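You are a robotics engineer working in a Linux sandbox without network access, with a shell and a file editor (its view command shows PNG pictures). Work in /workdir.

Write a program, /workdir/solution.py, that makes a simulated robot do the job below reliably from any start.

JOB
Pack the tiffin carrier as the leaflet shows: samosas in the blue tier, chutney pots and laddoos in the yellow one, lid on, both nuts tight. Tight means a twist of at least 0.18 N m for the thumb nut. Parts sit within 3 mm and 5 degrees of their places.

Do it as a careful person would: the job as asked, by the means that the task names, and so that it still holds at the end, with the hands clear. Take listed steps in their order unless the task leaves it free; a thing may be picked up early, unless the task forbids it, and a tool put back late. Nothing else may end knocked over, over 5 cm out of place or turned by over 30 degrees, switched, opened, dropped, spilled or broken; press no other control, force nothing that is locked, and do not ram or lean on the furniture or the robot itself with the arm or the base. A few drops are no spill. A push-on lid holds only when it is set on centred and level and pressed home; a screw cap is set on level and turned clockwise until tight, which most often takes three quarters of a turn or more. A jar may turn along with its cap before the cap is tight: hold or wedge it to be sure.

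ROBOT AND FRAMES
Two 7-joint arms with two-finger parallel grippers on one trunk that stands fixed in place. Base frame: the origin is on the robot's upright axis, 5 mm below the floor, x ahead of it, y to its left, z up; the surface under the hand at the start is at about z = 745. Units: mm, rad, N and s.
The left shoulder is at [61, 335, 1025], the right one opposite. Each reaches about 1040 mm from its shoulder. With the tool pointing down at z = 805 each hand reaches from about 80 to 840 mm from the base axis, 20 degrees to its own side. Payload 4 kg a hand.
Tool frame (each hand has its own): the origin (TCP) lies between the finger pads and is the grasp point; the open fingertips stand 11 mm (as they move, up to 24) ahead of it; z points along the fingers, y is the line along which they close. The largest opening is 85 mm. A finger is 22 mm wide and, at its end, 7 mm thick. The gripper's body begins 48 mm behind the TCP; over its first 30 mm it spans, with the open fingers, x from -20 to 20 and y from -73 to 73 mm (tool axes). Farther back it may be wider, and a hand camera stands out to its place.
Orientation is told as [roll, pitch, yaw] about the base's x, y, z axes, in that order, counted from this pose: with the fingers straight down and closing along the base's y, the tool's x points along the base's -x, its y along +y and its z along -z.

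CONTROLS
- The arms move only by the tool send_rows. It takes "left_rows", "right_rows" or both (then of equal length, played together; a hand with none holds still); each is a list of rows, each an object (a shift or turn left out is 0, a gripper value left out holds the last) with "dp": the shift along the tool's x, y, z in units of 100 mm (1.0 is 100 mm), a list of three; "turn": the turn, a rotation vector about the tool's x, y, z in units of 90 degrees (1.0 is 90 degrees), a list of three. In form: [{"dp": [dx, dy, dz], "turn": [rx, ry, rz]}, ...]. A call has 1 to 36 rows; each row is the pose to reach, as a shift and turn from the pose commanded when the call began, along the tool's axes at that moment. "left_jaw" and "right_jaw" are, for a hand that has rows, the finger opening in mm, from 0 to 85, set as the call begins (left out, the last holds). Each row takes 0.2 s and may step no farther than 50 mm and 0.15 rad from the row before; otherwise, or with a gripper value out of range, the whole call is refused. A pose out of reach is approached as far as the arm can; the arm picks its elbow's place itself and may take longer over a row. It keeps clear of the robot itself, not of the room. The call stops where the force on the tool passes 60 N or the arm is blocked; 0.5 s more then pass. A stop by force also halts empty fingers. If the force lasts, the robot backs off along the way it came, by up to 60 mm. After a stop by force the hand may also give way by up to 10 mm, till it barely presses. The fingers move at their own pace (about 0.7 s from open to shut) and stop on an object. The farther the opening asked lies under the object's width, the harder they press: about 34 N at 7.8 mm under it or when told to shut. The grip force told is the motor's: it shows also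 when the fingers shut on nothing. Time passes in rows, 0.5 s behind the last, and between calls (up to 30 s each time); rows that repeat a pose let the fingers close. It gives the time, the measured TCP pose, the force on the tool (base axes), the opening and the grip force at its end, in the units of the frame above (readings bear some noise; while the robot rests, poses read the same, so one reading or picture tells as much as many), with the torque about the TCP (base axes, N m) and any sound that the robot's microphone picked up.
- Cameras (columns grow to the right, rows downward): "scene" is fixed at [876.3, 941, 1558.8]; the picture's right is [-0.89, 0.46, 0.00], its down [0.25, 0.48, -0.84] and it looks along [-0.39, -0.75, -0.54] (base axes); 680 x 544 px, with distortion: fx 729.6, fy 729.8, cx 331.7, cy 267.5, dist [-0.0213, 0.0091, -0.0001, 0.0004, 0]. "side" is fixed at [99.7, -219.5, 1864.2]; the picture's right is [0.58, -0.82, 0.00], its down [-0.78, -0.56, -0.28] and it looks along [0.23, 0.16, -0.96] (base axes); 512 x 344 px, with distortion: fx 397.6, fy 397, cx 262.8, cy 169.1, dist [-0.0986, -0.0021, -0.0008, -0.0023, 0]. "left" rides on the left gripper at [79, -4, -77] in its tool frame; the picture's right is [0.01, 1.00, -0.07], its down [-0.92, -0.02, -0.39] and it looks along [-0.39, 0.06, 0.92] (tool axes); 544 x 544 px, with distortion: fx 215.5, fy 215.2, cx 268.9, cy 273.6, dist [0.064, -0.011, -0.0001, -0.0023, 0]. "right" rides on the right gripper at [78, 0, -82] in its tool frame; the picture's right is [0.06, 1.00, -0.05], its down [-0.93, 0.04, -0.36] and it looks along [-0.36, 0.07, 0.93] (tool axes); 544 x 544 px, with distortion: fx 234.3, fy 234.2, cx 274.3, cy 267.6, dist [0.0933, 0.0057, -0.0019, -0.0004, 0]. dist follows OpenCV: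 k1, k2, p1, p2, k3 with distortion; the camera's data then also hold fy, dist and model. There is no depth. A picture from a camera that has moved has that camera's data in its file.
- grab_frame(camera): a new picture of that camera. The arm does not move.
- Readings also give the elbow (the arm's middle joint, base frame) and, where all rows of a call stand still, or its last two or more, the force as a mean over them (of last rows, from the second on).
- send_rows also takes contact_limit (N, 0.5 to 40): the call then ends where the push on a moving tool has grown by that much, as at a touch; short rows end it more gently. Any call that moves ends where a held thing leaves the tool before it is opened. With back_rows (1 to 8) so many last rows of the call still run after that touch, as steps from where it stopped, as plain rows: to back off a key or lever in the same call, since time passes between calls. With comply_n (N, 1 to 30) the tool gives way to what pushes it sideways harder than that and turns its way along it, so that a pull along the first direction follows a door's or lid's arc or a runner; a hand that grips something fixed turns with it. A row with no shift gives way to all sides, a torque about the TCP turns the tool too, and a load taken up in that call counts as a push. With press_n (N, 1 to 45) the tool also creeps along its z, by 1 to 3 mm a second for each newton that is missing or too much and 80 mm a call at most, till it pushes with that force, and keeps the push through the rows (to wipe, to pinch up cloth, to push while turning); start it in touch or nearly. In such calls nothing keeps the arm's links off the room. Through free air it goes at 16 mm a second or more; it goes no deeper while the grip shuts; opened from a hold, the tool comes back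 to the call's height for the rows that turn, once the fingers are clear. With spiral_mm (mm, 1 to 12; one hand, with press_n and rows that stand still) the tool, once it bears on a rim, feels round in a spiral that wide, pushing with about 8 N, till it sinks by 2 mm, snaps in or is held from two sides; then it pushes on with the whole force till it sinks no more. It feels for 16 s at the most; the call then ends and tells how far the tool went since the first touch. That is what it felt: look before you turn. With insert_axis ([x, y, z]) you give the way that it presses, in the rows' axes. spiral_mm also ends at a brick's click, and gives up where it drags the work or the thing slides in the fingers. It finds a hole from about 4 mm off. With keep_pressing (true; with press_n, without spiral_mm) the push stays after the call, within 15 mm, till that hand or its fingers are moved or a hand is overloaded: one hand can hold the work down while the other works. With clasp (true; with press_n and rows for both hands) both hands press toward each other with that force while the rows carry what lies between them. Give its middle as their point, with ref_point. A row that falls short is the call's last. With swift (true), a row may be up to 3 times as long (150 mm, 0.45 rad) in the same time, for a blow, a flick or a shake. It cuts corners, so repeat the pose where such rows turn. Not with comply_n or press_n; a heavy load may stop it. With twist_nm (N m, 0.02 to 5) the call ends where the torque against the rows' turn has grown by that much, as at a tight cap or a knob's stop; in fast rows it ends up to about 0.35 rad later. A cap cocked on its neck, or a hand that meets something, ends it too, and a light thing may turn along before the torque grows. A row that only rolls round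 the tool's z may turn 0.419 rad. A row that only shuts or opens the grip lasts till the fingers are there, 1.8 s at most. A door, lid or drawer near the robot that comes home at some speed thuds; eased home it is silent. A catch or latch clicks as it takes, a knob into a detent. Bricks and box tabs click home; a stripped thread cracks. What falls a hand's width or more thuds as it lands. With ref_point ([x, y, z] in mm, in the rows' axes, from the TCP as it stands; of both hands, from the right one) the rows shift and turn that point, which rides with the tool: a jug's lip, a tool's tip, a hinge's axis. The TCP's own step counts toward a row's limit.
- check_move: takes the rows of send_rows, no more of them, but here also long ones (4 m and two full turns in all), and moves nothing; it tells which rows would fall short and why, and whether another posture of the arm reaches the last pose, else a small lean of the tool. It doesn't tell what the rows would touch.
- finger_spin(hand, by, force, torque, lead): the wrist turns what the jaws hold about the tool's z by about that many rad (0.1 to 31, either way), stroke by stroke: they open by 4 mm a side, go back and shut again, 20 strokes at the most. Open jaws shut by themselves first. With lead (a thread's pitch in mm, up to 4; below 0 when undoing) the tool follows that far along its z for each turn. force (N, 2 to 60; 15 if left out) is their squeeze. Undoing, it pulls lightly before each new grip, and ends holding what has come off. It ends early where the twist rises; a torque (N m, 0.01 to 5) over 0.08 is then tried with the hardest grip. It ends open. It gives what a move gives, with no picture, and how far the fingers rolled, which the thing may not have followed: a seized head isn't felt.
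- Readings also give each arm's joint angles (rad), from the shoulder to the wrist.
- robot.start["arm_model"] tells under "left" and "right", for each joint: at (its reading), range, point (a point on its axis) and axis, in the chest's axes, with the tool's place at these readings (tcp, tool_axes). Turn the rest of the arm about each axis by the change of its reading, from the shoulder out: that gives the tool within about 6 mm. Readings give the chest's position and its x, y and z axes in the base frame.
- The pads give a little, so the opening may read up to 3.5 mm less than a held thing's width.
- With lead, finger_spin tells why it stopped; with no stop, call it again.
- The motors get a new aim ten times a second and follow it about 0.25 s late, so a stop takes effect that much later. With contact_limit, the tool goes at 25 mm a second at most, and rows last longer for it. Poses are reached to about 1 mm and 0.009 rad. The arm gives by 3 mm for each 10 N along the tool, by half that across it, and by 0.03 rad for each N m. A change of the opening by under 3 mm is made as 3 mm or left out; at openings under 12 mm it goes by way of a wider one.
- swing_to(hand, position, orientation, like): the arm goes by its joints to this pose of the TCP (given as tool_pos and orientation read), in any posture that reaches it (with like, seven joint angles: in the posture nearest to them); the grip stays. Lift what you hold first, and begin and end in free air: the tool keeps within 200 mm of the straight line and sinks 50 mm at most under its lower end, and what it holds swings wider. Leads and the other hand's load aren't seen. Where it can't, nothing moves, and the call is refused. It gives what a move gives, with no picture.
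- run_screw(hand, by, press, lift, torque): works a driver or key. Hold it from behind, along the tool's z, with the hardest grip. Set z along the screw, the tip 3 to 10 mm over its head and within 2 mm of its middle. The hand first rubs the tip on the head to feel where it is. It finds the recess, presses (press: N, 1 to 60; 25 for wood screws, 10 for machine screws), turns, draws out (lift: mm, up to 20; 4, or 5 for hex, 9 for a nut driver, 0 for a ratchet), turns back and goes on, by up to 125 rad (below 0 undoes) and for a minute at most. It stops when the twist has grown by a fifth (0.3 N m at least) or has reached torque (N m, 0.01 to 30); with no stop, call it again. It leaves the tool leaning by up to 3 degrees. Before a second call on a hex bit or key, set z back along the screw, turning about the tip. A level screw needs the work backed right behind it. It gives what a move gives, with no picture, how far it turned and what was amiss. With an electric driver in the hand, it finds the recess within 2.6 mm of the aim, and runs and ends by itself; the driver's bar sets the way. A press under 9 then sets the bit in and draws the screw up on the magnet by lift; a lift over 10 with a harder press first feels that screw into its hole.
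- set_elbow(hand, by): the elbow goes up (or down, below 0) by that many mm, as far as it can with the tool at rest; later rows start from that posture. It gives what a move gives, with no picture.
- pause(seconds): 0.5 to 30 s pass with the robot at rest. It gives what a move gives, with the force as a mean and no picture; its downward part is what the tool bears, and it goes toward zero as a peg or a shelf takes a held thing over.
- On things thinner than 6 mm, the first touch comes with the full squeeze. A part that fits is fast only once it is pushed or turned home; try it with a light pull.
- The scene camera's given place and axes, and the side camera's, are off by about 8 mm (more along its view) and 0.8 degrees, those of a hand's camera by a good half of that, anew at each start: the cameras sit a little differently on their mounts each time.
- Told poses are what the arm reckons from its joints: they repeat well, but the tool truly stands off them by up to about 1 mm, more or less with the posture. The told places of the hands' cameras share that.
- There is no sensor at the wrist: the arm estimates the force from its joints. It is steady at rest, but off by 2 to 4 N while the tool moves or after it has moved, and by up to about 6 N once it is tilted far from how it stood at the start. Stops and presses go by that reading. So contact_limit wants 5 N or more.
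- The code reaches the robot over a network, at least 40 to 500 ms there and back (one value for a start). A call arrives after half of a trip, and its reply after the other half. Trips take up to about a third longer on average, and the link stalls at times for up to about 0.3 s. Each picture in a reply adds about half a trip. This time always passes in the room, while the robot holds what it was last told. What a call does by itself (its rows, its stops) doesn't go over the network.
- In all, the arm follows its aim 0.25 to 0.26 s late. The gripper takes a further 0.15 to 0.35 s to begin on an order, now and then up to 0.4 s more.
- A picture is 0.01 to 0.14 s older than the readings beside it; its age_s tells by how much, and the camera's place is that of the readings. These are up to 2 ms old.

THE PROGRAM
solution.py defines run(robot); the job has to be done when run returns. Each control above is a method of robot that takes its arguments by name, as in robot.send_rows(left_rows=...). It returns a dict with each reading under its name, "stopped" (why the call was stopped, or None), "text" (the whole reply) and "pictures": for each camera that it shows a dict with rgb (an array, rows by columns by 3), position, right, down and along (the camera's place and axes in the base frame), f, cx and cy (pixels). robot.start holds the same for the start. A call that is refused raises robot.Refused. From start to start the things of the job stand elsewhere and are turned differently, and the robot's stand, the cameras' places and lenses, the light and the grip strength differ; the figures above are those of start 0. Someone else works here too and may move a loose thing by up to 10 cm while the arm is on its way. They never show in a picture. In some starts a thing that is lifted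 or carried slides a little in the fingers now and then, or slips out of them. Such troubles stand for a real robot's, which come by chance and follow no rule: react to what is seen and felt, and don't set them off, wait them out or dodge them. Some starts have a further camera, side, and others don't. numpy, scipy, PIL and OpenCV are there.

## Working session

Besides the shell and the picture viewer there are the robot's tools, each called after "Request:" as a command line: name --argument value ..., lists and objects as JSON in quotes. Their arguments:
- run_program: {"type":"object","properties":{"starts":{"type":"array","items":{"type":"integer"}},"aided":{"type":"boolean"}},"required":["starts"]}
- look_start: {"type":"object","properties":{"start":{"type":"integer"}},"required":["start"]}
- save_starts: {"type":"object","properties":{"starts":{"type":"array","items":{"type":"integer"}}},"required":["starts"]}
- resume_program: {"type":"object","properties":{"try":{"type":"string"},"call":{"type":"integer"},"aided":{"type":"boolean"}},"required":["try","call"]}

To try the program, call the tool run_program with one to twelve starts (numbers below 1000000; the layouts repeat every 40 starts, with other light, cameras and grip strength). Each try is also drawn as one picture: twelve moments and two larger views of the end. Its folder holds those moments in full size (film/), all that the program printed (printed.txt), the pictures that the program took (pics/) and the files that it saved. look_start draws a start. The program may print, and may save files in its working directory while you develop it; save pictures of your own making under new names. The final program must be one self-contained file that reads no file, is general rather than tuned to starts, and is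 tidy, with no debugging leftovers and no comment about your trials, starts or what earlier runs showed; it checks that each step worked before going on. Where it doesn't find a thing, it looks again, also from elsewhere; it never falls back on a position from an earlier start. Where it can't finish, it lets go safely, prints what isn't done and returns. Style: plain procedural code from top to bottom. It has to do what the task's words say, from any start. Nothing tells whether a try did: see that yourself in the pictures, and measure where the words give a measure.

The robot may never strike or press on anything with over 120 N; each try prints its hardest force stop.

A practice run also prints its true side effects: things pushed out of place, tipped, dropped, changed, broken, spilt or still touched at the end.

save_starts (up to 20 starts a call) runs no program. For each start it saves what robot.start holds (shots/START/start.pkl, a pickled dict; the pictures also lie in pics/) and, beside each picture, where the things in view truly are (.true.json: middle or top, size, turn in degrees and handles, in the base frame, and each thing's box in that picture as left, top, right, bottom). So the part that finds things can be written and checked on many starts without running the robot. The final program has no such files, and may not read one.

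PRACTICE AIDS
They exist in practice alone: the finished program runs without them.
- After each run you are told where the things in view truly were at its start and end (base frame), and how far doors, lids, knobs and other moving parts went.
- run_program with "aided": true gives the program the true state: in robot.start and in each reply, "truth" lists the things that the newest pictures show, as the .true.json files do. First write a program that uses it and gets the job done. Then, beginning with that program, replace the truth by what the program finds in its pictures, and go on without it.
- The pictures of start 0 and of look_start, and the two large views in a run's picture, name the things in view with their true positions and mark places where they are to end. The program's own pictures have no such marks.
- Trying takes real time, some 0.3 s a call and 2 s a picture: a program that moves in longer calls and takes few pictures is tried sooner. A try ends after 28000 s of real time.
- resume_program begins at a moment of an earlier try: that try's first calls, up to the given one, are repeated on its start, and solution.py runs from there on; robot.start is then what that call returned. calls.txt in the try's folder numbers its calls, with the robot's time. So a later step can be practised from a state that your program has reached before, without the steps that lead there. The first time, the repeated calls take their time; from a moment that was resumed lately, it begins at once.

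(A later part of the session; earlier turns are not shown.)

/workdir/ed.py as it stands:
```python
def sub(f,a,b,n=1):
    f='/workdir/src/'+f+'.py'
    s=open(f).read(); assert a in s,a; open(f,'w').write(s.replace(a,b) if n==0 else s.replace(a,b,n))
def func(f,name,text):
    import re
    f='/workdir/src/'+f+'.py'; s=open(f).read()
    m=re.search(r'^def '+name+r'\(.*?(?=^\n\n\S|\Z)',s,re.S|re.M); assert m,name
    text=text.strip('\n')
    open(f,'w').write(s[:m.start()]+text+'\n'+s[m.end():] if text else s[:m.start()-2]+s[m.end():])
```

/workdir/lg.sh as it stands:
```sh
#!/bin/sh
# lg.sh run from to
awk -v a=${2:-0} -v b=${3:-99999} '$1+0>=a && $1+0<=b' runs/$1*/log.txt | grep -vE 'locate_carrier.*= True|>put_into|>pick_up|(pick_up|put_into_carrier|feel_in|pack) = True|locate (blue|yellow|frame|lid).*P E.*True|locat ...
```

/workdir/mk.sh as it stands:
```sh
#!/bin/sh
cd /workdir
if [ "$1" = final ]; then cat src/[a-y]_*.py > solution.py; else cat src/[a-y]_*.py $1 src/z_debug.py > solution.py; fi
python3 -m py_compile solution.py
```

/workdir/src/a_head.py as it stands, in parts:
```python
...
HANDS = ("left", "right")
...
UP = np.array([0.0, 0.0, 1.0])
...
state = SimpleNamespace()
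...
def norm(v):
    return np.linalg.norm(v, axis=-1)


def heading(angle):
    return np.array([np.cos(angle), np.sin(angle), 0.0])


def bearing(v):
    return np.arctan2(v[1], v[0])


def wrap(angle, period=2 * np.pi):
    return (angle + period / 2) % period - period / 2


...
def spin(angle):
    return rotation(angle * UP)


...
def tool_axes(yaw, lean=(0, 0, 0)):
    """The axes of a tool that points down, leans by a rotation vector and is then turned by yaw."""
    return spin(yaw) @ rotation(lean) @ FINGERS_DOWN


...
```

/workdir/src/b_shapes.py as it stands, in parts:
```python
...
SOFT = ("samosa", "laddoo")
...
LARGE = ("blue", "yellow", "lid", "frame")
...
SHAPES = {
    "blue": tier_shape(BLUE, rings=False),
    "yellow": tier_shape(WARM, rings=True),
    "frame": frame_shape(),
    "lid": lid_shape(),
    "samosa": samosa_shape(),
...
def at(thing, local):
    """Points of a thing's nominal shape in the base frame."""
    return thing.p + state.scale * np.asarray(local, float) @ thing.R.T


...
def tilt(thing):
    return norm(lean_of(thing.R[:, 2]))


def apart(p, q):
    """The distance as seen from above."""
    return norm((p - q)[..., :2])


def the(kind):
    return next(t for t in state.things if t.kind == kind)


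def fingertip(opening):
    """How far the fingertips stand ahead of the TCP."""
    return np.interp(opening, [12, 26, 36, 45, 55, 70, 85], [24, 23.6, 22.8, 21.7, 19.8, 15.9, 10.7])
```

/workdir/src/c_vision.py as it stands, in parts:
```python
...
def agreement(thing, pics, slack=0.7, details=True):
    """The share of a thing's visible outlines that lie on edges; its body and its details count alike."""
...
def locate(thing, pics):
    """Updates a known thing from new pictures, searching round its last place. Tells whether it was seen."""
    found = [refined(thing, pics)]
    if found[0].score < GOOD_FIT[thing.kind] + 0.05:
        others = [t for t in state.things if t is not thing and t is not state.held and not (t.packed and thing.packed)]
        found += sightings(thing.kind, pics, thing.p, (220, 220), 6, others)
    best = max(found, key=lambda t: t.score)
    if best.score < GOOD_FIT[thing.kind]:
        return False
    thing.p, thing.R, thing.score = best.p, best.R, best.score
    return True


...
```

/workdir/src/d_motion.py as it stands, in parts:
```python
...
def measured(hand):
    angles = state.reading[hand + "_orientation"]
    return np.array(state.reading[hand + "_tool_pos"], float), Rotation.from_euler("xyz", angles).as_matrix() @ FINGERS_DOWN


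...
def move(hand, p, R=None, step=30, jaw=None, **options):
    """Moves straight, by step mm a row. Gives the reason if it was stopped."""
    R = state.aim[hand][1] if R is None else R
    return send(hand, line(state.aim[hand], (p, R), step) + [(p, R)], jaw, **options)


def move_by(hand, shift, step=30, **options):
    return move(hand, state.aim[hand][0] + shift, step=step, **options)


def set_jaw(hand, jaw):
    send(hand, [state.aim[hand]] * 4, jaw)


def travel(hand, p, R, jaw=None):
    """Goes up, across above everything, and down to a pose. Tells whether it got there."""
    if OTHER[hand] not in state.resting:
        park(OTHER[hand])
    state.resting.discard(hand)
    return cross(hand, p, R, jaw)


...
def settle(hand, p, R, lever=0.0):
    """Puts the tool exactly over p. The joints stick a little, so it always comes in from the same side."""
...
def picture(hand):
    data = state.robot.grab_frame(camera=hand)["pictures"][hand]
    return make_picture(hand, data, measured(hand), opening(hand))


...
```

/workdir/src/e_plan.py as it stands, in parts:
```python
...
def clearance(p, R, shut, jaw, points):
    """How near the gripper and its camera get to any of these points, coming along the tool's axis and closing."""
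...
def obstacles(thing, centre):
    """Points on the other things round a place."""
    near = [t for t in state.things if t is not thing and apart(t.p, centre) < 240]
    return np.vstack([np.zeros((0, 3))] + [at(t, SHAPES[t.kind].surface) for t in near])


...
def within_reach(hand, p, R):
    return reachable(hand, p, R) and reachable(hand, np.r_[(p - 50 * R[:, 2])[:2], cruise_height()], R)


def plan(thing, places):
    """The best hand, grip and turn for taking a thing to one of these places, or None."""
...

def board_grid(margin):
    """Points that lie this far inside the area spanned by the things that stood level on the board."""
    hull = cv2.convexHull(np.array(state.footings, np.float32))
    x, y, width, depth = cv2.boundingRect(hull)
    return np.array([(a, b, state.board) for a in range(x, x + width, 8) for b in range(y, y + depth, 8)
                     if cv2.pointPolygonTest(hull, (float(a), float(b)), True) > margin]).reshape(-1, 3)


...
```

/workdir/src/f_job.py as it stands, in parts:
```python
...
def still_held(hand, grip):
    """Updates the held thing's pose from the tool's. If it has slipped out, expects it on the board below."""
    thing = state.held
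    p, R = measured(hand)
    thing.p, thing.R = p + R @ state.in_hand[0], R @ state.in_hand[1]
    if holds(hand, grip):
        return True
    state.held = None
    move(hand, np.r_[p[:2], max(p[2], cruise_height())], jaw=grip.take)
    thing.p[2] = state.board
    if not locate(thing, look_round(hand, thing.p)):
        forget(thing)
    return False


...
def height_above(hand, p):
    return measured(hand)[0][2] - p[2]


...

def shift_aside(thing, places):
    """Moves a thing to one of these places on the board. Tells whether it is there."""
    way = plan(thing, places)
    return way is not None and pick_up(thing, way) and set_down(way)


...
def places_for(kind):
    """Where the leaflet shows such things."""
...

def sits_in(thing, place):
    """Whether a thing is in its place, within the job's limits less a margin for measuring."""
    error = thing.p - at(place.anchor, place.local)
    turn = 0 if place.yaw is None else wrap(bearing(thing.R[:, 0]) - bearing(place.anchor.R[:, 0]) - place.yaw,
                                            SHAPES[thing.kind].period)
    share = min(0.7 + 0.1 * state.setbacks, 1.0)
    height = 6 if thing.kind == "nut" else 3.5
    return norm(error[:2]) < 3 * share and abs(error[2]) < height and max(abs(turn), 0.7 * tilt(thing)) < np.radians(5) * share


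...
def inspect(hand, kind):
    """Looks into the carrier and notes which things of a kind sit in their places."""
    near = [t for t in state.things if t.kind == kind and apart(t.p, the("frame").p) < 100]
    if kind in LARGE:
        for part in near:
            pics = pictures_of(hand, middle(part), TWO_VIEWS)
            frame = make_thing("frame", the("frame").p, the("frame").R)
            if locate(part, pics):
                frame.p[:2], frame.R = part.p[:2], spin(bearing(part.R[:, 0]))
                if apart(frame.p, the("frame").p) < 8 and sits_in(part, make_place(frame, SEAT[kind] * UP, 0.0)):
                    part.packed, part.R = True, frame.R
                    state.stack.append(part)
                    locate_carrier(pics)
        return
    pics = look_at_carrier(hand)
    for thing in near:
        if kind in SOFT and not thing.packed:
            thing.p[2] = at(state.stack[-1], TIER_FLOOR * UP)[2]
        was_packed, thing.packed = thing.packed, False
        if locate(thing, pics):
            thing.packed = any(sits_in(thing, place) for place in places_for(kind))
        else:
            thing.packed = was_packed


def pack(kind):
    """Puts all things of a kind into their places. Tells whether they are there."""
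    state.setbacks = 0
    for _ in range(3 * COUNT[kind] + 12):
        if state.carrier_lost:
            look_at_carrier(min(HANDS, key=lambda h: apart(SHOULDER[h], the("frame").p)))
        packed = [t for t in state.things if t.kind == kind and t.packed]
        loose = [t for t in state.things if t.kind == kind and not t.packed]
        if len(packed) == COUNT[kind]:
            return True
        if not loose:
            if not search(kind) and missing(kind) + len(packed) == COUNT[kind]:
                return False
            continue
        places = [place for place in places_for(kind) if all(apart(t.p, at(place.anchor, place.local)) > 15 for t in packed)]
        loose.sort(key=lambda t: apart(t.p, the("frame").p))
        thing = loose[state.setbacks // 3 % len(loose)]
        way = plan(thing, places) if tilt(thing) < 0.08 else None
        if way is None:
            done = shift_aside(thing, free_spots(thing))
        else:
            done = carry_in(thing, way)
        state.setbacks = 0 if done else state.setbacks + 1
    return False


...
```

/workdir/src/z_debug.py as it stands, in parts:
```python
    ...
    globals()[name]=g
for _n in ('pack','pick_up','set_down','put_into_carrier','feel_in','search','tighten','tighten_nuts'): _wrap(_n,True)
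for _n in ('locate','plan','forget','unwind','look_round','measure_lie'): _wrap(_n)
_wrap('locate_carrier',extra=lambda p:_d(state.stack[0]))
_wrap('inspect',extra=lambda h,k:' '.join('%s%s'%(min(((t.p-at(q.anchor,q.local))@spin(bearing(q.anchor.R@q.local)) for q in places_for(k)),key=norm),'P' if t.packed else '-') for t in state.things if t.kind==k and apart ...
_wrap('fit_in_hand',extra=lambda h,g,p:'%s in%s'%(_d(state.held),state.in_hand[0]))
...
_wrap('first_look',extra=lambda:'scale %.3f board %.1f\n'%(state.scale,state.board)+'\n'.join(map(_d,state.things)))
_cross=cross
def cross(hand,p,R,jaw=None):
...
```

Request:
run_program --starts '[0,1,4]' --aided true

```text
start 0: the program ran to its end; ended at 590 s after 368 calls; force stops 0; side effects: none; picture: runs/014_start0/film.png
truly, at the start (base frame, mm): tiffin frame middle [513.0, -122.0, 806.0], turned -82.0 degrees; blue tier middle [537.0, -426.0, 772.0], turned -41.0 degrees; yellow tier middle [366.0, -422.0, 772.0], turned 84.0 degrees; samosa middle [333.0, 4.0, 763.0], turned -77.0 degrees; samosa middle [344.0, -71.0, 763.0], turned -90.0 degrees; samosa middle [323.0, 114.0, 763.0], turned -137.0 degrees; samosa middle [339.0, -248.0, 763.0], turned -57.0 degrees; chutney pot middle [416.0, 216.0, 768.0], turned 120.0 degrees; laddoo middle [334.0, 292.0, 760.0], turned -80.0 degrees; chutney pot middle [316.0, 178.0, 768.0], turned -73.0 degrees; laddoo middle [611.0, -20.0, 768.0], turned 145.0 degrees; tiffin lid middle [548.0, 97.0, 772.0], turned -47.0 degrees; thumb nut middle [411.0, -9.0, 760.0], turned 142.0 degrees; thumb nut middle [371.0, -181.0, 760.0], turned -52.0 degrees; grey pastry board middle [461.0, -151.0, 749.0], turned -89.0 degrees; tiffin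 carrier leaflet middle [795.0, -168.0, 889.0], turned -90.0 degrees
truly, at the end (base frame, mm): tiffin frame middle [512.0, -121.0, 806.0], turned -83.0 degrees; blue tier middle [511.0, -121.0, 780.0], turned -83.0 degrees; yellow tier middle [513.0, -121.0, 820.0], turned 97.0 degrees; samosa middle [548.0, -150.0, 774.0], turned -126.0 degrees; samosa middle [492.0, -157.0, 774.0], turned -96.0 degrees; samosa middle [475.0, -92.0, 774.0], turned 55.0 degrees; samosa middle [540.0, -82.0, 774.0], turned -36.0 degrees; chutney pot middle [478.0, -94.0, 819.0], turned 80.0 degrees; laddoo middle [539.0, -88.0, 819.0], turned -117.0 degrees; chutney pot middle [547.0, -148.0, 819.0], turned -6.0 degrees; laddoo middle [486.0, -155.0, 819.0], turned 122.0 degrees; tiffin lid middle [513.0, -121.0, 859.0], turned -83.0 degrees; thumb nut middle [502.0, -36.0, 857.0], turned -172.0 degrees; thumb nut middle [522.0, -206.0, 857.0], turned -49.0 degrees; grey pastry board middle [461.0, -151.0, 749.0], turned -89.0 degrees
cpu 27 {'settle': 13, 'fit_in_hand!': 1, 'pick_up!': 1}

start 1: the program ran to its end; ended at 429 s after 229 calls; force stops 0; side effects: tiffin samosa broken; picture: runs/014_start1/film.png
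truly, at the start (base frame, mm): tiffin frame middle [645.0, -99.0, 811.0], turned -85.0 degrees; blue tier middle [700.0, -450.0, 777.0], turned -176.0 degrees; yellow tier middle [670.0, 224.0, 777.0], turned -4.0 degrees; samosa middle [466.0, 78.0, 767.0], turned -121.0 degrees; samosa middle [487.0, -37.0, 767.0], turned -140.0 degrees; samosa middle [471.0, -124.0, 767.0], turned 28.0 degrees; samosa middle [470.0, -216.0, 767.0], turned -141.0 degrees; chutney pot middle [554.0, 135.0, 772.0], turned -83.0 degrees; laddoo middle [526.0, 326.0, 765.0], turned 171.0 degrees; chutney pot middle [431.0, 180.0, 772.0], turned -36.0 degrees; laddoo middle [428.0, 276.0, 772.0], turned -144.0 degrees; tiffin lid middle [478.0, -338.0, 776.0], turned -159.0 degrees; thumb nut middle [527.0, 48.0, 763.0], turned 72.0 degrees; thumb nut middle [751.0, -81.0, 763.0], turned -89.0 degrees; grey pastry board middle [591.0, -88.0, 752.0], turned -90.0 degrees
truly, at the end (base frame, mm): tiffin frame middle [587.0, -34.0, 811.0], turned -85.0 degrees; blue tier middle [587.0, -34.0, 785.0], turned -85.0 degrees; yellow tier middle [670.0, 224.0, 777.0], turned -4.0 degrees; samosa middle [619.0, -4.0, 779.0], turned -159.0 degrees; samosa middle [495.0, 152.0, 767.0], turned -141.0 degrees; samosa middle [614.0, -65.0, 779.0], turned 110.0 degrees; samosa middle [619.0, 1.0, 801.0], turned -44.0 degrees; chutney pot middle [554.0, 135.0, 772.0], turned -83.0 degrees; laddoo middle [526.0, 326.0, 765.0], turned 171.0 degrees; chutney pot middle [431.0, 180.0, 772.0], turned -36.0 degrees; laddoo middle [428.0, 276.0, 772.0], turned -144.0 degrees; tiffin lid middle [478.0, -338.0, 776.0], turned -159.0 degrees; thumb nut middle [527.0, 48.0, 763.0], turned 72.0 degrees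; thumb nut middle [751.0, -81.0, 763.0], turned -89.0 degrees
not done samosa
cpu 28 {'set_down': 2, 'settle': 4, 'pick_up!': 8, 'pack!': 1}

start 4: the program ran to its end; ended at 313 s after 179 calls; force stops 0; side effects: none; picture: runs/014_start4/film.png
truly, at the start (base frame, mm): tiffin frame middle [550.0, -176.0, 801.0], turned 163.0 degrees; blue tier middle [297.0, -391.0, 766.0], turned 50.0 degrees; yellow tier middle [519.0, -462.0, 766.0], turned -95.0 degrees; samosa middle [349.0, -10.0, 756.0], turned -24.0 degrees; samosa middle [326.0, -78.0, 756.0], turned 146.0 degrees; samosa middle [323.0, -162.0, 756.0], turned -80.0 degrees; samosa middle [311.0, -247.0, 756.0], turned -56.0 degrees; chutney pot middle [374.0, 93.0, 762.0], turned -57.0 degrees; laddoo middle [435.0, 73.0, 762.0], turned -103.0 degrees; chutney pot middle [388.0, 186.0, 762.0], turned 165.0 degrees; laddoo middle [344.0, 315.0, 754.0], turned -58.0 degrees; tiffin lid middle [549.0, 91.0, 766.0], turned 117.0 degrees; thumb nut middle [510.0, -27.0, 753.0], turned 46.0 degrees; thumb nut middle [375.0, -277.0, 753.0], turned -97.0 degrees; grey pastry board middle [443.0, -139.0, 742.0], turned -96.0 degrees; tiffin carrier leaflet middle [775.0, -155.0, 873.0], turned -95.0 degrees
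truly, at the end (base frame, mm): tiffin frame middle [498.0, -134.0, 801.0], turned -62.0 degrees; blue tier middle [498.0, -134.0, 774.0], turned 118.0 degrees; yellow tier middle [519.0, -462.0, 766.0], turned -95.0 degrees; samosa middle [535.0, -151.0, 768.0], turned 133.0 degrees; samosa middle [486.0, -185.0, 768.0], turned 166.0 degrees; samosa middle [504.0, -93.0, 768.0], turned 102.0 degrees; samosa middle [491.0, -173.0, 790.0], turned -77.0 degrees; chutney pot middle [374.0, 93.0, 762.0], turned -57.0 degrees; laddoo middle [435.0, 73.0, 762.0], turned -103.0 degrees; chutney pot middle [388.0, 186.0, 762.0], turned 165.0 degrees; laddoo middle [344.0, 315.0, 754.0], turned -58.0 degrees; tiffin lid middle [549.0, 91.0, 766.0], turned 117.0 degrees; thumb nut middle [510.0, -27.0, 753.0], turned 46.0 degrees; thumb nut middle [375.0, -277.0, 753.0], turned -97.0 degrees; grey pastry board middle [443.0, -139.0, 742.0], turned -96.0 degrees
not done samosa
cpu 27 {'fit_in_hand!': 1, 'set_down': 1, 'settle': 5, 'pack!': 1}
```

```bash
cd /workdir; ./lg.sh 014_start0 1 | grep -E "fit_in_hand|inspect|False|SHORT|STOP"; echo; ./lg.sh 014_start0 320 400 150| grep -vE "locate|plan|fit_in|inspect"; for s in 1 4; do echo; ./lg.sh 014_start$s 100 999 190 | grep -E "fit_in_hand|inspect|False|SHORT|STOP|way" | head -16; done
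```

```text
54 98 p24 fit_in_hand right [1] = True blue[435.4 -223.2 889.3] y98.3 t0.5 s0.86 E[0.5 -0. -0.8 0.3 0. ] in[-0.1 0.3 30.3]
65 119 p26 inspect right blue = None [-0.4 -0.2 0.8]P
77 136 p30 fit_in_hand right [2] = True samosa[441. -171.5 891.3] y-7.5 t0.1 s0.95 E[0.7 0.8 -0.3 -0.5 0. ] in[0.2 -5.1 28.8]
90 156 p32 inspect right samosa = None [0.9 1.4 -0.7]P
102 177 p36 fit_in_hand right [2] = True samosa[586. -72.4 890.9] y52.2 t0.2 s0.86 E[0.5 1. -0.7 0.2 4. ] in[-0.9 -5.7 28.5]
112 192 p38 inspect right samosa = None [0.9 1.4 -1. ]P [0.6 1.3 -0.8]P
124 215 p42 fit_in_hand right [2] = True samosa[485.2 -196.9 891.4] y-37.2 t0.2 s0.96 E[0.7 -0.3 -1.3 -0.2 0. ] in[-0.1 5.9 28.2]
133 229 p44 inspect right samosa = None [0.8 1.4 -0.8]P [-1.5 -0.1 -0.4]P [0.6 1.4 -0.9]P
145 249 p48 fit_in_hand right [2] = True samosa[541. -46.9 891.5] y-97.6 t0.1 s0.95 E[0.5 0.5 -1.2 -0.6 1. ] in[-0.3 5.3 27.9]
158 269 p50 inspect right samosa = None [1. 1.5 -1. ]P [-1.4 -0.5 -0.8]P [-1.3 -0.1 -1.2]P [0.6 1.3 -1.6]P
174 294 p56 fit_in_hand right [1] = False yellow[610.9 -195.8 886.2] y97.5 t0.4 s0.79 E[0.7 0.2 -0.9 0.5 0. ] in[-0.6 0.2 34.1]
189 318 p58 inspect right yellow = None [-0.5 -0.1 0.1]P
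202 340 p62 fit_in_hand left [2] = True pot[494.6 -44.9 880.1] y-41.5 t0.2 s0.83 E[0.6 -0.9 -0.2 0. 0. ] in[1. 0.4 39.7]
212 356 p64 inspect left pot = None [0.7 -0.6 -0.8]P
216 361 p66 pick_up = False 
228 380 p70 fit_in_hand left [2] = True pot[492.6 -43.9 880. ] y59.9 t0.3 s0.85 E[0.6 0.2 -1.3 0. 0. ] in[-0.4 0.1 39.4]
239 397 p72 inspect left pot = None [0.1 -0.2 -0.1]P [0.5 -0.5 -0.6]P
248 412 p74 . l {'left_jaw': 32.5} [611.2, -20.2, 782.2] F [-0.1, 0.2, 1.9] T 0.07 w 33.6 1.9 STOP 4 (left hand): the held thing left the tool; the commanded pose is now 
255 423 p76 fit_in_hand left [2] = True laddoo[436.7 -141.3 889.4] y-21.8 t0.2 s0.95 E[0.7 -0.3 -0.2 0. 0. ] in[0.1 -0.3 30.8]
268 442 p78 inspect left laddoo = None [0.4 -0. -1.7]P
280 462 p82 fit_in_hand left [2] = True laddoo[584. -95.4 887.7] y-37.7 t0.1 s0.89 E[0. 0.7 -1.9 0. 0. ] in[-0.2 0.3 32.2]
291 478 p84 inspect left laddoo = None [-0.9 -0.3 -0.6]P [0.5 0.2 -1.7]P
307 499 p90 fit_in_hand left [1] = True lid[594.7 -81.9 876.1] y97.4 t0.4 s0.82 E[-0.4 0.2 -1.4 0.4 0. ] in[1.3 -0.4 44.2]
320 518 p92 inspect left lid = None [-0.3 0.2 0. ]P
332 534 p96 fit_in_hand left [2] = True nut[561.6 -122.1 892. ] y40.2 t0.2 s0.98 E[0.6 -0.1 -1. 0. 0. ] in[-0.8 0.1 27.5]
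343 550 p98 inspect left nut = None [0.2 0.2 0.9]P
356 571 p102 fit_in_hand right [2] = True nut[578.6 -163.7 892.4] y-2.0 t0.2 s0.74 E[0.6 0.3 -0.6 0. 0. ] in[-0.9 0.1 27.2]
366 586 p104 inspect right nut = None [0.1 -0.2 1.2]P [-0.4 1.2 1.3]P

320 518 p92 >pack nut
326 524 p94 . l {'contact_limit': 6} [411.3, -9.0, 778.8] F [1.1, -0.2, 2.1] T 0.07 w 38.1 0.1 
327 526 p94 . l {'left_jaw': 20.6} [411.3, -9.0, 779.0] F [1.2, -0.3, 2.1] T 0.07 w 25.2 19.7 
333 536 p96 >feel_in way(left c15 nut lean0.00 to frame[502.6 -35.6 848.1]) [501.9 -35.9 875.5] 8.698446636791212
335 539 p96 settle left [501.9 -35.9 888.2] 0.0 = None e[-0.3 -0.2 -0.4] [2.6 1.7 0.2]
336 539 p96 . l {'contact_limit': 5} [501.7, -36.1, 879.2] F [-0.3, 0.1, 0.7] T 0.17 w 25.2 19.9 
337 542 p96 . l {'contact_limit': 6} [501.6, -36.0, 876.2] F [-1.0, -0.4, 4.3] T 0.19 w 25.2 19.3 
338 544 p96 . l {'left_jaw': 35.6} [501.8, -36.2, 873.7] F [-0.5, -1.0, 1.9] T 0.11 w 35.7 0.1 
350 560 p100 . r {'contact_limit': 6} [371.4, -179.9, 778.8] F [1.3, -1.0, 1.1] T 0.07 w 39.3 0.1 
351 563 p100 . r {'right_jaw': 20.6} [371.3, -179.8, 778.9] F [1.1, -0.7, 1.3] T 0.08 w 24.9 20.0 
357 573 p102 >feel_in way(right c17 nut lean0.00 to frame[524.5 -206.1 848.2]) [523.6 -206.3 875.4] 8.698446636791212
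358 574 p102 settle right [523.6 -206.3 888.1] 0.0 = None e[-0.3 -0.1 0. ] [-2. 2. -2.]
359 574 p102 . r {'contact_limit': 5} [523.2, -206.2, 879.4] F [2.1, -2.1, 1.2] T -0.06 w 24.9 19.0 
360 577 p102 . r {'contact_limit': 6} [522.3, -206.3, 876.1] F [-0.4, -1.0, 5.5] T -0.02 w 24.9 19.3 
361 579 p102 . r {'right_jaw': 35.6} [522.3, -206.3, 876.2] F [0.5, 0.2, 1.3] T -0.02 w 36.0 0.1 

107 192 p37 inspect right blue = None [-0.1 0.4 0.4]P
107 192 p37 plan samosa[474.2 -128.7 755.9] y118.5 t0.0 s0.94 E[0.4 0.5 -0.3 0.5 0. ] [4] = way(right c58 samosa lean0.00 to blue[621.1 -62.4 767.8]) 
119 211 p41 fit_in_hand right [2] = True samosa[554.6 -106.4 900.5] y-158.0 t0.2 s0.85 E[1. 1.6 0.3 2. 5. ] in[2.1 7. 28.9]
132 231 p43 inspect right samosa = None [-0.9 -1. -0.7]P
132 231 p43 plan samosa[460.5 81.8 756.3] y89.4 t0.0 s0.93 E[-0.5 -0.3 0.1 0.4 0. ] [3] = way(right c47 samosa lean0.00 to blue[615.8 -0.4 768. ]) 
144 251 p47 fit_in_hand right [2] = True samosa[650.7 3.6 900.2] y47.7 t0.0 s0.76 E[-0.3 0.1 -0. -2.3 4. ] in[0.2 -5.6 29. ]
157 271 p49 inspect right samosa = None [-0.5 -0.8 -1. ]P [0.6 2.3 -1.3]-
157 271 p49 plan samosa[490.4 156.2 754. ] y69.5 t8.2 s0.87 E[0.1 0.8 -2.3 0.5 0. ] [8] = way(left c59 samosa lean0.28 to board[460. 77. 755.7]) 
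162 285 p51 pick_up = False 
162 285 p51 plan samosa[490.7 157.2 755.2] y69.8 t0.0 s0.79 E[-0.6 0.6 -1. 0.8 0. ] [3] = way(left c67 samosa lean0.00 to blue[615.5 -0.1 768.1]) 
175 306 p53 pick_up = False 
175 306 p53 plan samosa[490.6 157.6 755.2] y69.4 t0.0 s0.74 E[-0.7 1. -1. 0.4 0. ] [3] = way(right c91 samosa lean0.00 to blue[615.5 -0.1 768.1]) 
180 319 p55 pick_up = False 
180 319 p55 plan samosa[465.6 -210.8 755.7] y68.9 t0.0 s0.95 E[-0.7 0.6 -0.5 -0.1 0. ] [3] = way(right c102 samosa lean0.00 to blue[615.5 -0.1 768.1]) 
193 345 p59 fit_in_hand right [2] = True samosa[651.1 4.7 900.2] y169.4 t0.1 s0.77 E[-1.1 0.2 -1. -0.6 0. ] in[-0.8 -5.6 29.1]
197 351 p59 . r {'contact_limit': 5} [610.8, -0.4, 805.1] F [0.7, -1.0, 1.8] T 0.07 w 39.9 0.4 STOP 8 (right hand): the held thing left the tool; the commanded pose is now the measured one

101 183 p36 . r {'contact_limit': 5} [491.3, -175.9, 794.8] F [-3.3, 1.6, -0.4] T 0.13 w 46.4 4.7 STOP 8 (right hand): contact
107 192 p38 inspect right samosa = None [1.5 2.5 -0.1]-
107 192 p38 plan samosa[316.6 -163.1 745.9] y9.8 t0.0 s0.89 E[-0.6 -0.1 0.8 -0.2 0. ] [4] = way(right c78 samosa lean0.00 to blue[511.2 -91. 758.1]) 
119 212 p42 fit_in_hand right [2] = True samosa[551. -62.3 892.5] y-167.3 t0.1 s0.88 E[0.2 0.4 0.4 -0.3 0. ] in[-0.2 -5.7 28.3]
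128 226 p44 inspect right samosa = None [1.6 2.6 -0.4]- [-0.7 0.8 -0.1]P
128 226 p44 plan samosa[345.9 -15.6 745.7] y65.8 t0.0 s0.94 E[-0.6 -0.2 0.6 -0.2 0. ] [3] = way(left c76 samosa lean0.00 to blue[540.3 -146.4 758.1]) 
141 252 p48 fit_in_hand left [2] = True samosa[505.9 -44.4 892.2] y-137.6 t0.1 s0.90 E[0.5 -0.4 1.2 -0.6 0. ] in[-0.7 -5.6 27.4]
154 273 p50 inspect left samosa = None [-1.5 0.2 -0.7]P [1.7 2.6 -0.2]- [-0.6 0.8 -0.7]P
154 273 p50 plan samosa[305. -250.5 745.7] y34.1 t0.0 s0.78 E[-1.1 -0.1 0.6 0.1 0. ] [2] = way(right c72 samosa lean0.00 to blue[484.8 -176.1 758.5]) 
167 295 p54 fit_in_hand right [2] = True samosa[444.6 -203.4 892.3] y12.1 t0.1 s0.77 E[-0.6 0.9 0.2 -0.9 0. ] in[1.3 -6.4 28.4]
171 301 p54 . r {'contact_limit': 5} [491.6, -175.7, 807.9] F [-1.8, -1.9, 3.7] T 0.06 w 46.0 5.8 STOP 4 (right hand): contact
177 309 p56 inspect right samosa = None [-1.6 -0.1 -0.8]P [0. -0. 20.7]- [-0.6 0.9 -1. ]P [0.2 0.2 20.7]-
177 309 p56 pack = False 
```

View /workdir/runs/014_start4/film.png

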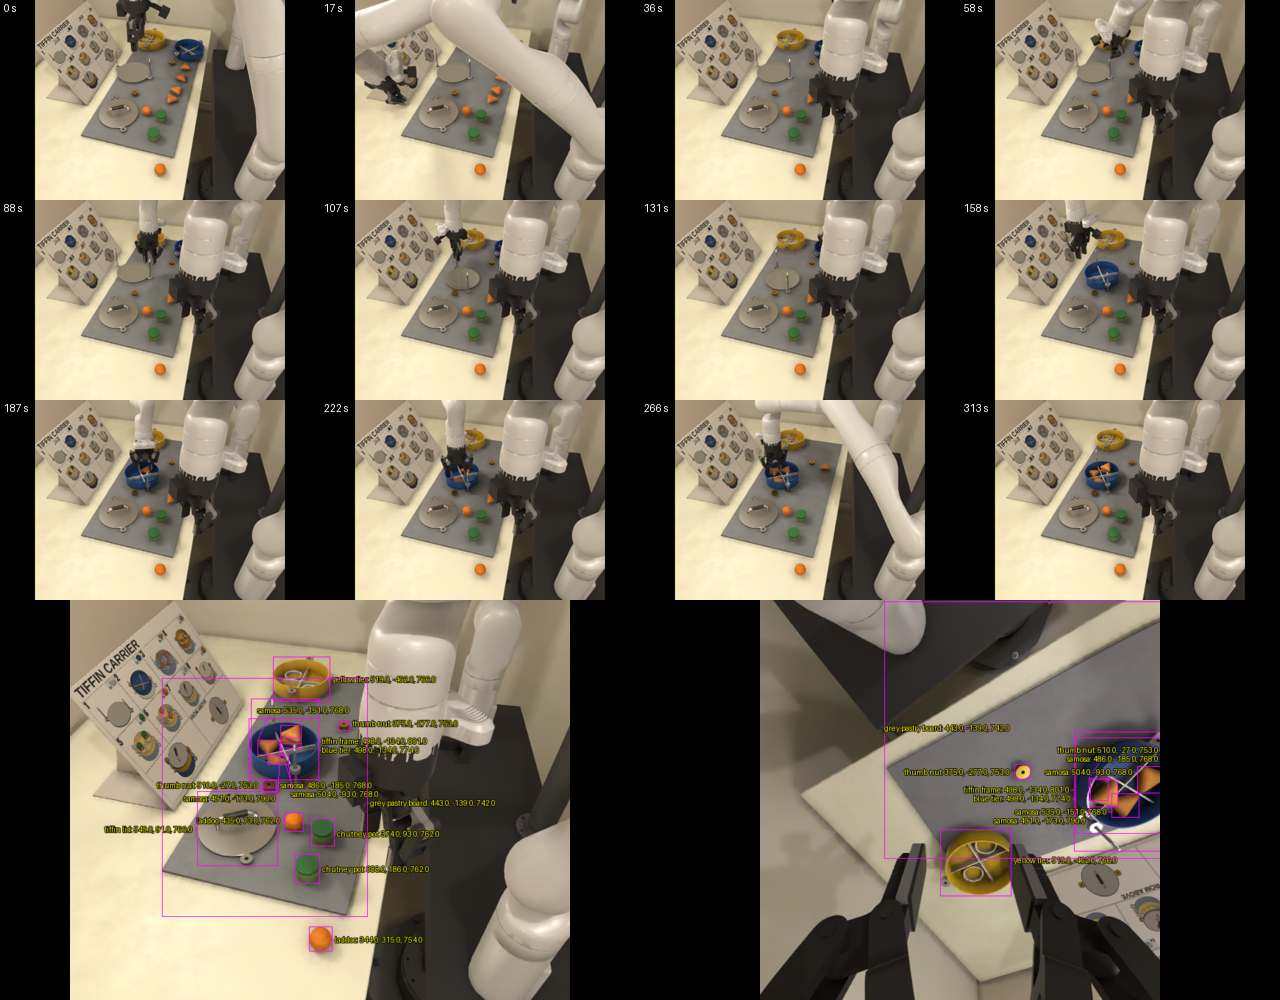

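```bash
cd /workdir; python3 - <<'E'
from ed import *
sub('e_plan','''def board_grid(''','''def plan_nudge(thing, place):
    """The best hand and high, light grip for sliding food that lies a little off into its place, or None."""
    goal = at(place.anchor, place.local)
    if thing.kind == "samosa":
        turn = spin(wrap(bearing(place.anchor.R[:, 0]) + place.yaw - bearing(thing.R[:, 0]), SHAPES["samosa"].period))
        width, offset, ways = 38.6, 5.1, bearing(thing.R[:, 0]) + np.radians([0, 120, 240])
    else:
        turn = np.eye(3)
        width, offset, ways = 35.0, 0.0, bearing(goal - place.anchor.p) + np.radians([90, 80, 100])
    points = obstacles(thing, goal)
    width *= state.scale
    options = []
    for way in ways:
        reach = state.scale * (offset * heading(way) + 15 * UP) + fingertip(width) * UP
        p = np.r_[thing.p[:2], goal[2]] + reach
        for hand, R in ((hand, tool_axes(way + flip * np.pi / 2)) for hand in HANDS for flip in (-1, 1)):
            gap = clearance(p, R, width, width + 6, points)
            if gap > -1.5 and within_reach(hand, p, R):
                cost = -10 * min(gap, 1.5) + 6 * (hand in state.resting) + state.random.uniform(0, 1 + 5 * state.setbacks)
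                options.append(SimpleNamespace(cost=cost, hand=hand, width=width, p=p, R=R,
                                               goal=goal + turn @ reach, goal_R=turn @ R))
    return min(options, key=lambda option: option.cost, default=None)


def board_grid(''')
sub('f_job','''def shift_aside(''','''def nudge(thing, place):
    """Slides food that lies in its quarter into its exact place. Tells whether it is there."""
    way = plan_nudge(thing, place)
    if way is None or not travel(way.hand, way.p + 30 * UP, way.R, way.width + 6):
        return False
    hand = way.hand
    if agreement(thing, [picture(hand)], 2) > 0.4:
        settle(hand, way.p + 9 * UP, way.R, 20)
        if not move_by(hand, -height_above(hand, way.p) * UP, step=1.5, contact_limit=5):
            set_jaw(hand, way.width - 1)
            for gain in (1.0, 0.8, 0.6):
                p, R = measured(hand)
                move(hand, state.aim[hand][0] + gain * (way.goal - p), way.goal_R, step=1)
            set_jaw(hand, way.width + 4)
        move_by(hand, 24 * UP, step=6)
    inspect(hand, thing.kind)
    return thing.packed


def shift_aside(''')
sub('f_job','''                p, R = measured(hand)
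                move(hand, state.aim[hand][0] + gain * (way.goal - p), way.goal_R, step=1)''','''                move(hand, state.aim[hand][0] + gain * (way.goal - measured(hand)[0]), way.goal_R, step=1)''')
sub('f_job','''        places = [place for place in places_for(kind) if all(apart(t.p, at(place.anchor, place.local)) > 15 for t in packed)]
        loose.sort(key=lambda t: apart(t.p, the("frame").p))
        thing = loose[state.setbacks // 3 % len(loose)]
        way = plan(thing, places) if tilt(thing) < 0.08 else None
        if way is None:
''','''        loose.sort(key=lambda t: apart(t.p, the("frame").p))
        thing = loose[state.setbacks // 4 % len(loose)]
        others = [t for t in packed + loose if t is not thing]
        places = [place for place in places_for(kind) if all(off_place(t, place) > 25 for t in others)]
        nearest = min(places, key=lambda place: off_place(thing, place))
        way = plan(thing, places) if tilt(thing) < 0.08 else None
        if kind in SOFT and off_place(thing, nearest) < 9:
            done = nudge(thing, nearest)
        elif way is None:
''')
sub('f_job','''def sits_in(''','''def off_place(thing, place):
    return norm(thing.p - at(place.anchor, place.local))


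def sits_in(''')
sub('f_job','share = min(0.7 + 0.1 * state.setbacks, 1.0)','share = min(0.6 + 0.1 * (state.setbacks + thing.packed), 1.0)')
sub('f_job','''        was_packed, thing.packed = thing.packed, False
        if locate(thing, pics):
            thing.packed = any(sits_in(thing, place) for place in places_for(kind))
        else:
            thing.packed = was_packed
''','''        if locate(thing, pics):
            thing.packed = any(sits_in(thing, place) for place in places_for(kind))
''')
sub('c_vision','''        others = [t for t in state.things if t is not thing and t is not state.held and not (t.packed and thing.packed)]
''','''        carried_along = thing.packed and thing.kind in LARGE
        others = [t for t in state.things if t is not thing and t is not state.held and not (t.packed and carried_along)]
''')
sub('z_debug',"_cross=cross","""_let_go=let_go
def let_go(hand,grip):
    t=state.held; p,R=measured(hand); _T['rel']=(t,p+R@state.in_hand[0],R*[1,-np.sign(state.in_hand[0][1]),1]); _let_go(hand,grip)
def _rel():
    if 'rel' not in _T: return ''
    t,p,R=_T.pop('rel'); g=min((at(q.anchor,q.local) for q in places_for(t.kind)),key=lambda g:norm(g-p))
    return ' REL aim%s fall%s'%((p-g)@R,(t.p-p)@R)
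_cross=cross""")
sub('z_debug',"the('frame').p)<100))","the('frame').p)<100)+_rel())")
sub('z_debug',"('pack','pick_up',","('pack','nudge','pick_up',")
E
./mk.sh
```

```text
(no output)
```

Request:
run_program --starts '[1,4,7,9]' --aided true

```text
start 1: the program ran to its end; ended at 794 s after 418 calls; force stops 0; side effects: tiffin samosa broken; tiffin samosa broken; picture: runs/015_start1/film.png
truly, at the start (base frame, mm): tiffin frame middle [645.0, -99.0, 811.0], turned -85.0 degrees; blue tier middle [700.0, -450.0, 777.0], turned -176.0 degrees; yellow tier middle [670.0, 224.0, 777.0], turned -4.0 degrees; samosa middle [466.0, 78.0, 767.0], turned -121.0 degrees; samosa middle [487.0, -37.0, 767.0], turned -140.0 degrees; samosa middle [471.0, -124.0, 767.0], turned 28.0 degrees; samosa middle [470.0, -216.0, 767.0], turned -141.0 degrees; chutney pot middle [554.0, 135.0, 772.0], turned -83.0 degrees; laddoo middle [526.0, 326.0, 765.0], turned 171.0 degrees; chutney pot middle [431.0, 180.0, 772.0], turned -36.0 degrees; laddoo middle [428.0, 276.0, 772.0], turned -144.0 degrees; tiffin lid middle [478.0, -338.0, 776.0], turned -159.0 degrees; thumb nut middle [527.0, 48.0, 763.0], turned 72.0 degrees; thumb nut middle [751.0, -81.0, 763.0], turned -89.0 degrees; grey pastry board middle [591.0, -88.0, 752.0], turned -90.0 degrees
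truly, at the end (base frame, mm): tiffin frame middle [588.0, -32.0, 811.0], turned -86.0 degrees; blue tier middle [588.0, -31.0, 785.0], turned -86.0 degrees; yellow tier middle [670.0, 225.0, 777.0], turned -4.0 degrees; samosa middle [618.0, -3.0, 779.0], turned -161.0 degrees; samosa middle [622.0, -55.0, 779.0], turned -11.0 degrees; samosa middle [472.0, -123.0, 767.0], turned 31.0 degrees; samosa middle [472.0, -215.0, 767.0], turned -136.0 degrees; chutney pot middle [554.0, 135.0, 772.0], turned -83.0 degrees; laddoo middle [526.0, 326.0, 765.0], turned 171.0 degrees; chutney pot middle [431.0, 181.0, 772.0], turned -36.0 degrees; laddoo middle [429.0, 277.0, 772.0], turned -144.0 degrees; tiffin lid middle [478.0, -337.0, 776.0], turned -159.0 degrees; thumb nut middle [527.0, 48.0, 763.0], turned 72.0 degrees; thumb nut middle [751.0, -81.0, 763.0], turned -89.0 degrees
not done samosa
cpu 33 {'set_down': 3, 'settle': 17, 'feel_in!': 1, 'put_into_carrier!': 1, 'fit_in_hand!': 1, 'pick_up!': 22, 'locate!': 14, 'look_round': 1, 'pack!': 1}

start 4: the program ran to its end; ended at 795 s after 480 calls; force stops 0; side effects: none; picture: runs/015_start4/film.png
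truly, at the start (base frame, mm): tiffin frame middle [550.0, -176.0, 801.0], turned 163.0 degrees; blue tier middle [297.0, -391.0, 766.0], turned 50.0 degrees; yellow tier middle [519.0, -462.0, 766.0], turned -95.0 degrees; samosa middle [349.0, -10.0, 756.0], turned -24.0 degrees; samosa middle [326.0, -78.0, 756.0], turned 146.0 degrees; samosa middle [323.0, -162.0, 756.0], turned -80.0 degrees; samosa middle [311.0, -247.0, 756.0], turned -56.0 degrees; chutney pot middle [374.0, 93.0, 762.0], turned -57.0 degrees; laddoo middle [435.0, 73.0, 762.0], turned -103.0 degrees; chutney pot middle [388.0, 186.0, 762.0], turned 165.0 degrees; laddoo middle [344.0, 315.0, 754.0], turned -58.0 degrees; tiffin lid middle [549.0, 91.0, 766.0], turned 117.0 degrees; thumb nut middle [510.0, -27.0, 753.0], turned 46.0 degrees; thumb nut middle [375.0, -277.0, 753.0], turned -97.0 degrees; grey pastry board middle [443.0, -139.0, 742.0], turned -96.0 degrees; tiffin carrier leaflet middle [775.0, -155.0, 873.0], turned -95.0 degrees
truly, at the end (base frame, mm): tiffin frame middle [495.0, -133.0, 801.0], turned -62.0 degrees; blue tier middle [496.0, -132.0, 774.0], turned 118.0 degrees; yellow tier middle [495.0, -132.0, 816.0], turned -62.0 degrees; samosa middle [510.0, -84.0, 768.0], turned -19.0 degrees; samosa middle [482.0, -182.0, 768.0], turned 166.0 degrees; samosa middle [454.0, -124.0, 768.0], turned -167.0 degrees; samosa middle [538.0, -141.0, 768.0], turned 13.0 degrees; chutney pot middle [451.0, -119.0, 816.0], turned -40.0 degrees; laddoo middle [482.0, -175.0, 816.0], turned -45.0 degrees; chutney pot middle [539.0, -146.0, 816.0], turned 150.0 degrees; laddoo middle [508.0, -89.0, 815.0], turned -131.0 degrees; tiffin lid middle [495.0, -133.0, 858.0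], turned 118.0 degrees; thumb nut middle [453.0, -52.0, 857.0], turned 5.0 degrees; thumb nut middle [538.0, -213.0, 857.0], turned -98.0 degrees; grey pastry board middle [443.0, -139.0, 742.0], turned -96.0 degrees
cpu 34 {'fit_in_hand!': 1, 'set_down': 2, 'settle': 17, 'pick_up!': 9}

start 7: the program ran to its end; ended at 644 s after 315 calls; force stops 0; side effects: tiffin pot broken; picture: runs/015_start7/film.png
truly, at the start (base frame, mm): tiffin frame middle [525.0, -53.0, 796.0], turned -71.0 degrees; blue tier middle [401.0, -359.0, 763.0], turned -14.0 degrees; yellow tier middle [582.0, -308.0, 763.0], turned 145.0 degrees; samosa middle [398.0, 48.0, 753.0], turned -158.0 degrees; samosa middle [336.0, -96.0, 753.0], turned -69.0 degrees; samosa middle [402.0, -115.0, 753.0], turned -102.0 degrees; samosa middle [335.0, -185.0, 753.0], turned 50.0 degrees; chutney pot middle [303.0, 190.0, 759.0], turned 72.0 degrees; laddoo middle [330.0, 121.0, 758.0], turned -66.0 degrees; chutney pot middle [322.0, -43.0, 759.0], turned -121.0 degrees; laddoo middle [419.0, 229.0, 758.0], turned -107.0 degrees; tiffin lid middle [577.0, 184.0, 762.0], turned -170.0 degrees; thumb nut middle [296.0, 259.0, 750.0], turned 4.0 degrees; thumb nut middle [632.0, 10.0, 750.0], turned 97.0 degrees; grey pastry board middle [477.0, -72.0, 739.0], turned -84.0 degrees
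truly, at the end (base frame, mm): tiffin frame middle [525.0, -53.0, 796.0], turned -71.0 degrees; blue tier middle [525.0, -52.0, 771.0], turned -71.0 degrees; yellow tier middle [524.0, -52.0, 811.0], turned 109.0 degrees; samosa middle [480.0, -29.0, 765.0], turned 65.0 degrees; samosa middle [537.0, -15.0, 765.0], turned 94.0 degrees; samosa middle [503.0, -95.0, 765.0], turned 154.0 degrees; samosa middle [562.0, -66.0, 765.0], turned 2.0 degrees; chutney pot middle [484.0, -32.0, 810.0], turned 11.0 degrees; laddoo middle [330.0, 121.0, 758.0], turned -66.0 degrees; chutney pot middle [321.0, -41.0, 759.0], turned -121.0 degrees; laddoo middle [419.0, 229.0, 758.0], turned -107.0 degrees; tiffin lid middle [577.0, 184.0, 762.0], turned -170.0 degrees; thumb nut middle [296.0, 259.0, 750.0], turned 4.0 degrees; thumb nut middle [632.0, 10.0, 750.0], turned 97.0 degrees
not done pot
cpu 30 {'settle': 8, 'fit_in_hand!': 1, 'pick_up!': 17, 'locate!': 9, 'pack!': 1}

start 9: the program ran to its end; ended at 579 s after 305 calls; force stops 0; side effects: tiffin samosa broken; tiffin samosa broken; picture: runs/015_start9/film.png
truly, at the start (base frame, mm): tiffin frame middle [421.0, -118.0, 797.0], turned -106.0 degrees; blue tier middle [289.0, -413.0, 765.0], turned -79.0 degrees; yellow tier middle [556.0, -421.0, 765.0], turned 82.0 degrees; samosa middle [299.0, -45.0, 755.0], turned 19.0 degrees; samosa middle [551.0, -3.0, 755.0], turned 131.0 degrees; samosa middle [236.0, -133.0, 755.0], turned 95.0 degrees; samosa middle [266.0, -224.0, 755.0], turned -159.0 degrees; chutney pot middle [296.0, 86.0, 761.0], turned -101.0 degrees; laddoo middle [341.0, 249.0, 760.0], turned -145.0 degrees; chutney pot middle [261.0, 13.0, 761.0], turned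 139.0 degrees; laddoo middle [268.0, 282.0, 760.0], turned -69.0 degrees; tiffin lid middle [489.0, 203.0, 764.0], turned 90.0 degrees; thumb nut middle [551.0, -251.0, 752.0], turned 45.0 degrees; thumb nut middle [370.0, -237.0, 752.0], turned 83.0 degrees; grey pastry board middle [390.0, -105.0, 741.0], turned -88.0 degrees; tiffin carrier leaflet middle [750.0, -91.0, 877.0], turned -87.0 degrees
truly, at the end (base frame, mm): tiffin frame middle [421.0, -118.0, 797.0], turned -106.0 degrees; blue tier middle [421.0, -117.0, 772.0], turned -106.0 degrees; yellow tier middle [556.0, -421.0, 765.0], turned 82.0 degrees; samosa middle [443.0, -151.0, 767.0], turned -32.0 degrees; samosa middle [550.0, -3.0, 755.0], turned 131.0 degrees; samosa middle [399.0, -77.0, 767.0], turned 31.0 degrees; samosa middle [260.0, -138.0, 755.0], turned 160.0 degrees; chutney pot middle [296.0, 86.0, 761.0], turned -101.0 degrees; laddoo middle [341.0, 249.0, 760.0], turned -145.0 degrees; chutney pot middle [261.0, 13.0, 761.0], turned 139.0 degrees; laddoo middle [268.0, 282.0, 760.0], turned -69.0 degrees; tiffin lid middle [489.0, 203.0, 764.0], turned 90.0 degrees; thumb nut middle [551.0, -251.0, 752.0], turned 45.0 degrees; thumb nut middle [370.0, -237.0, 752.0], turned 83.0 degrees; grey pastry board middle [390.0, -105.0, 741.0], turned -88.0 degrees
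not done samosa
cpu 30 {'look_round': 1, 'put_into_carrier!': 1, 'settle': 5, 'nudge!': 1, 'pick_up!': 18, 'locate!': 5, 'set_down': 2, 'pack!': 1}
```

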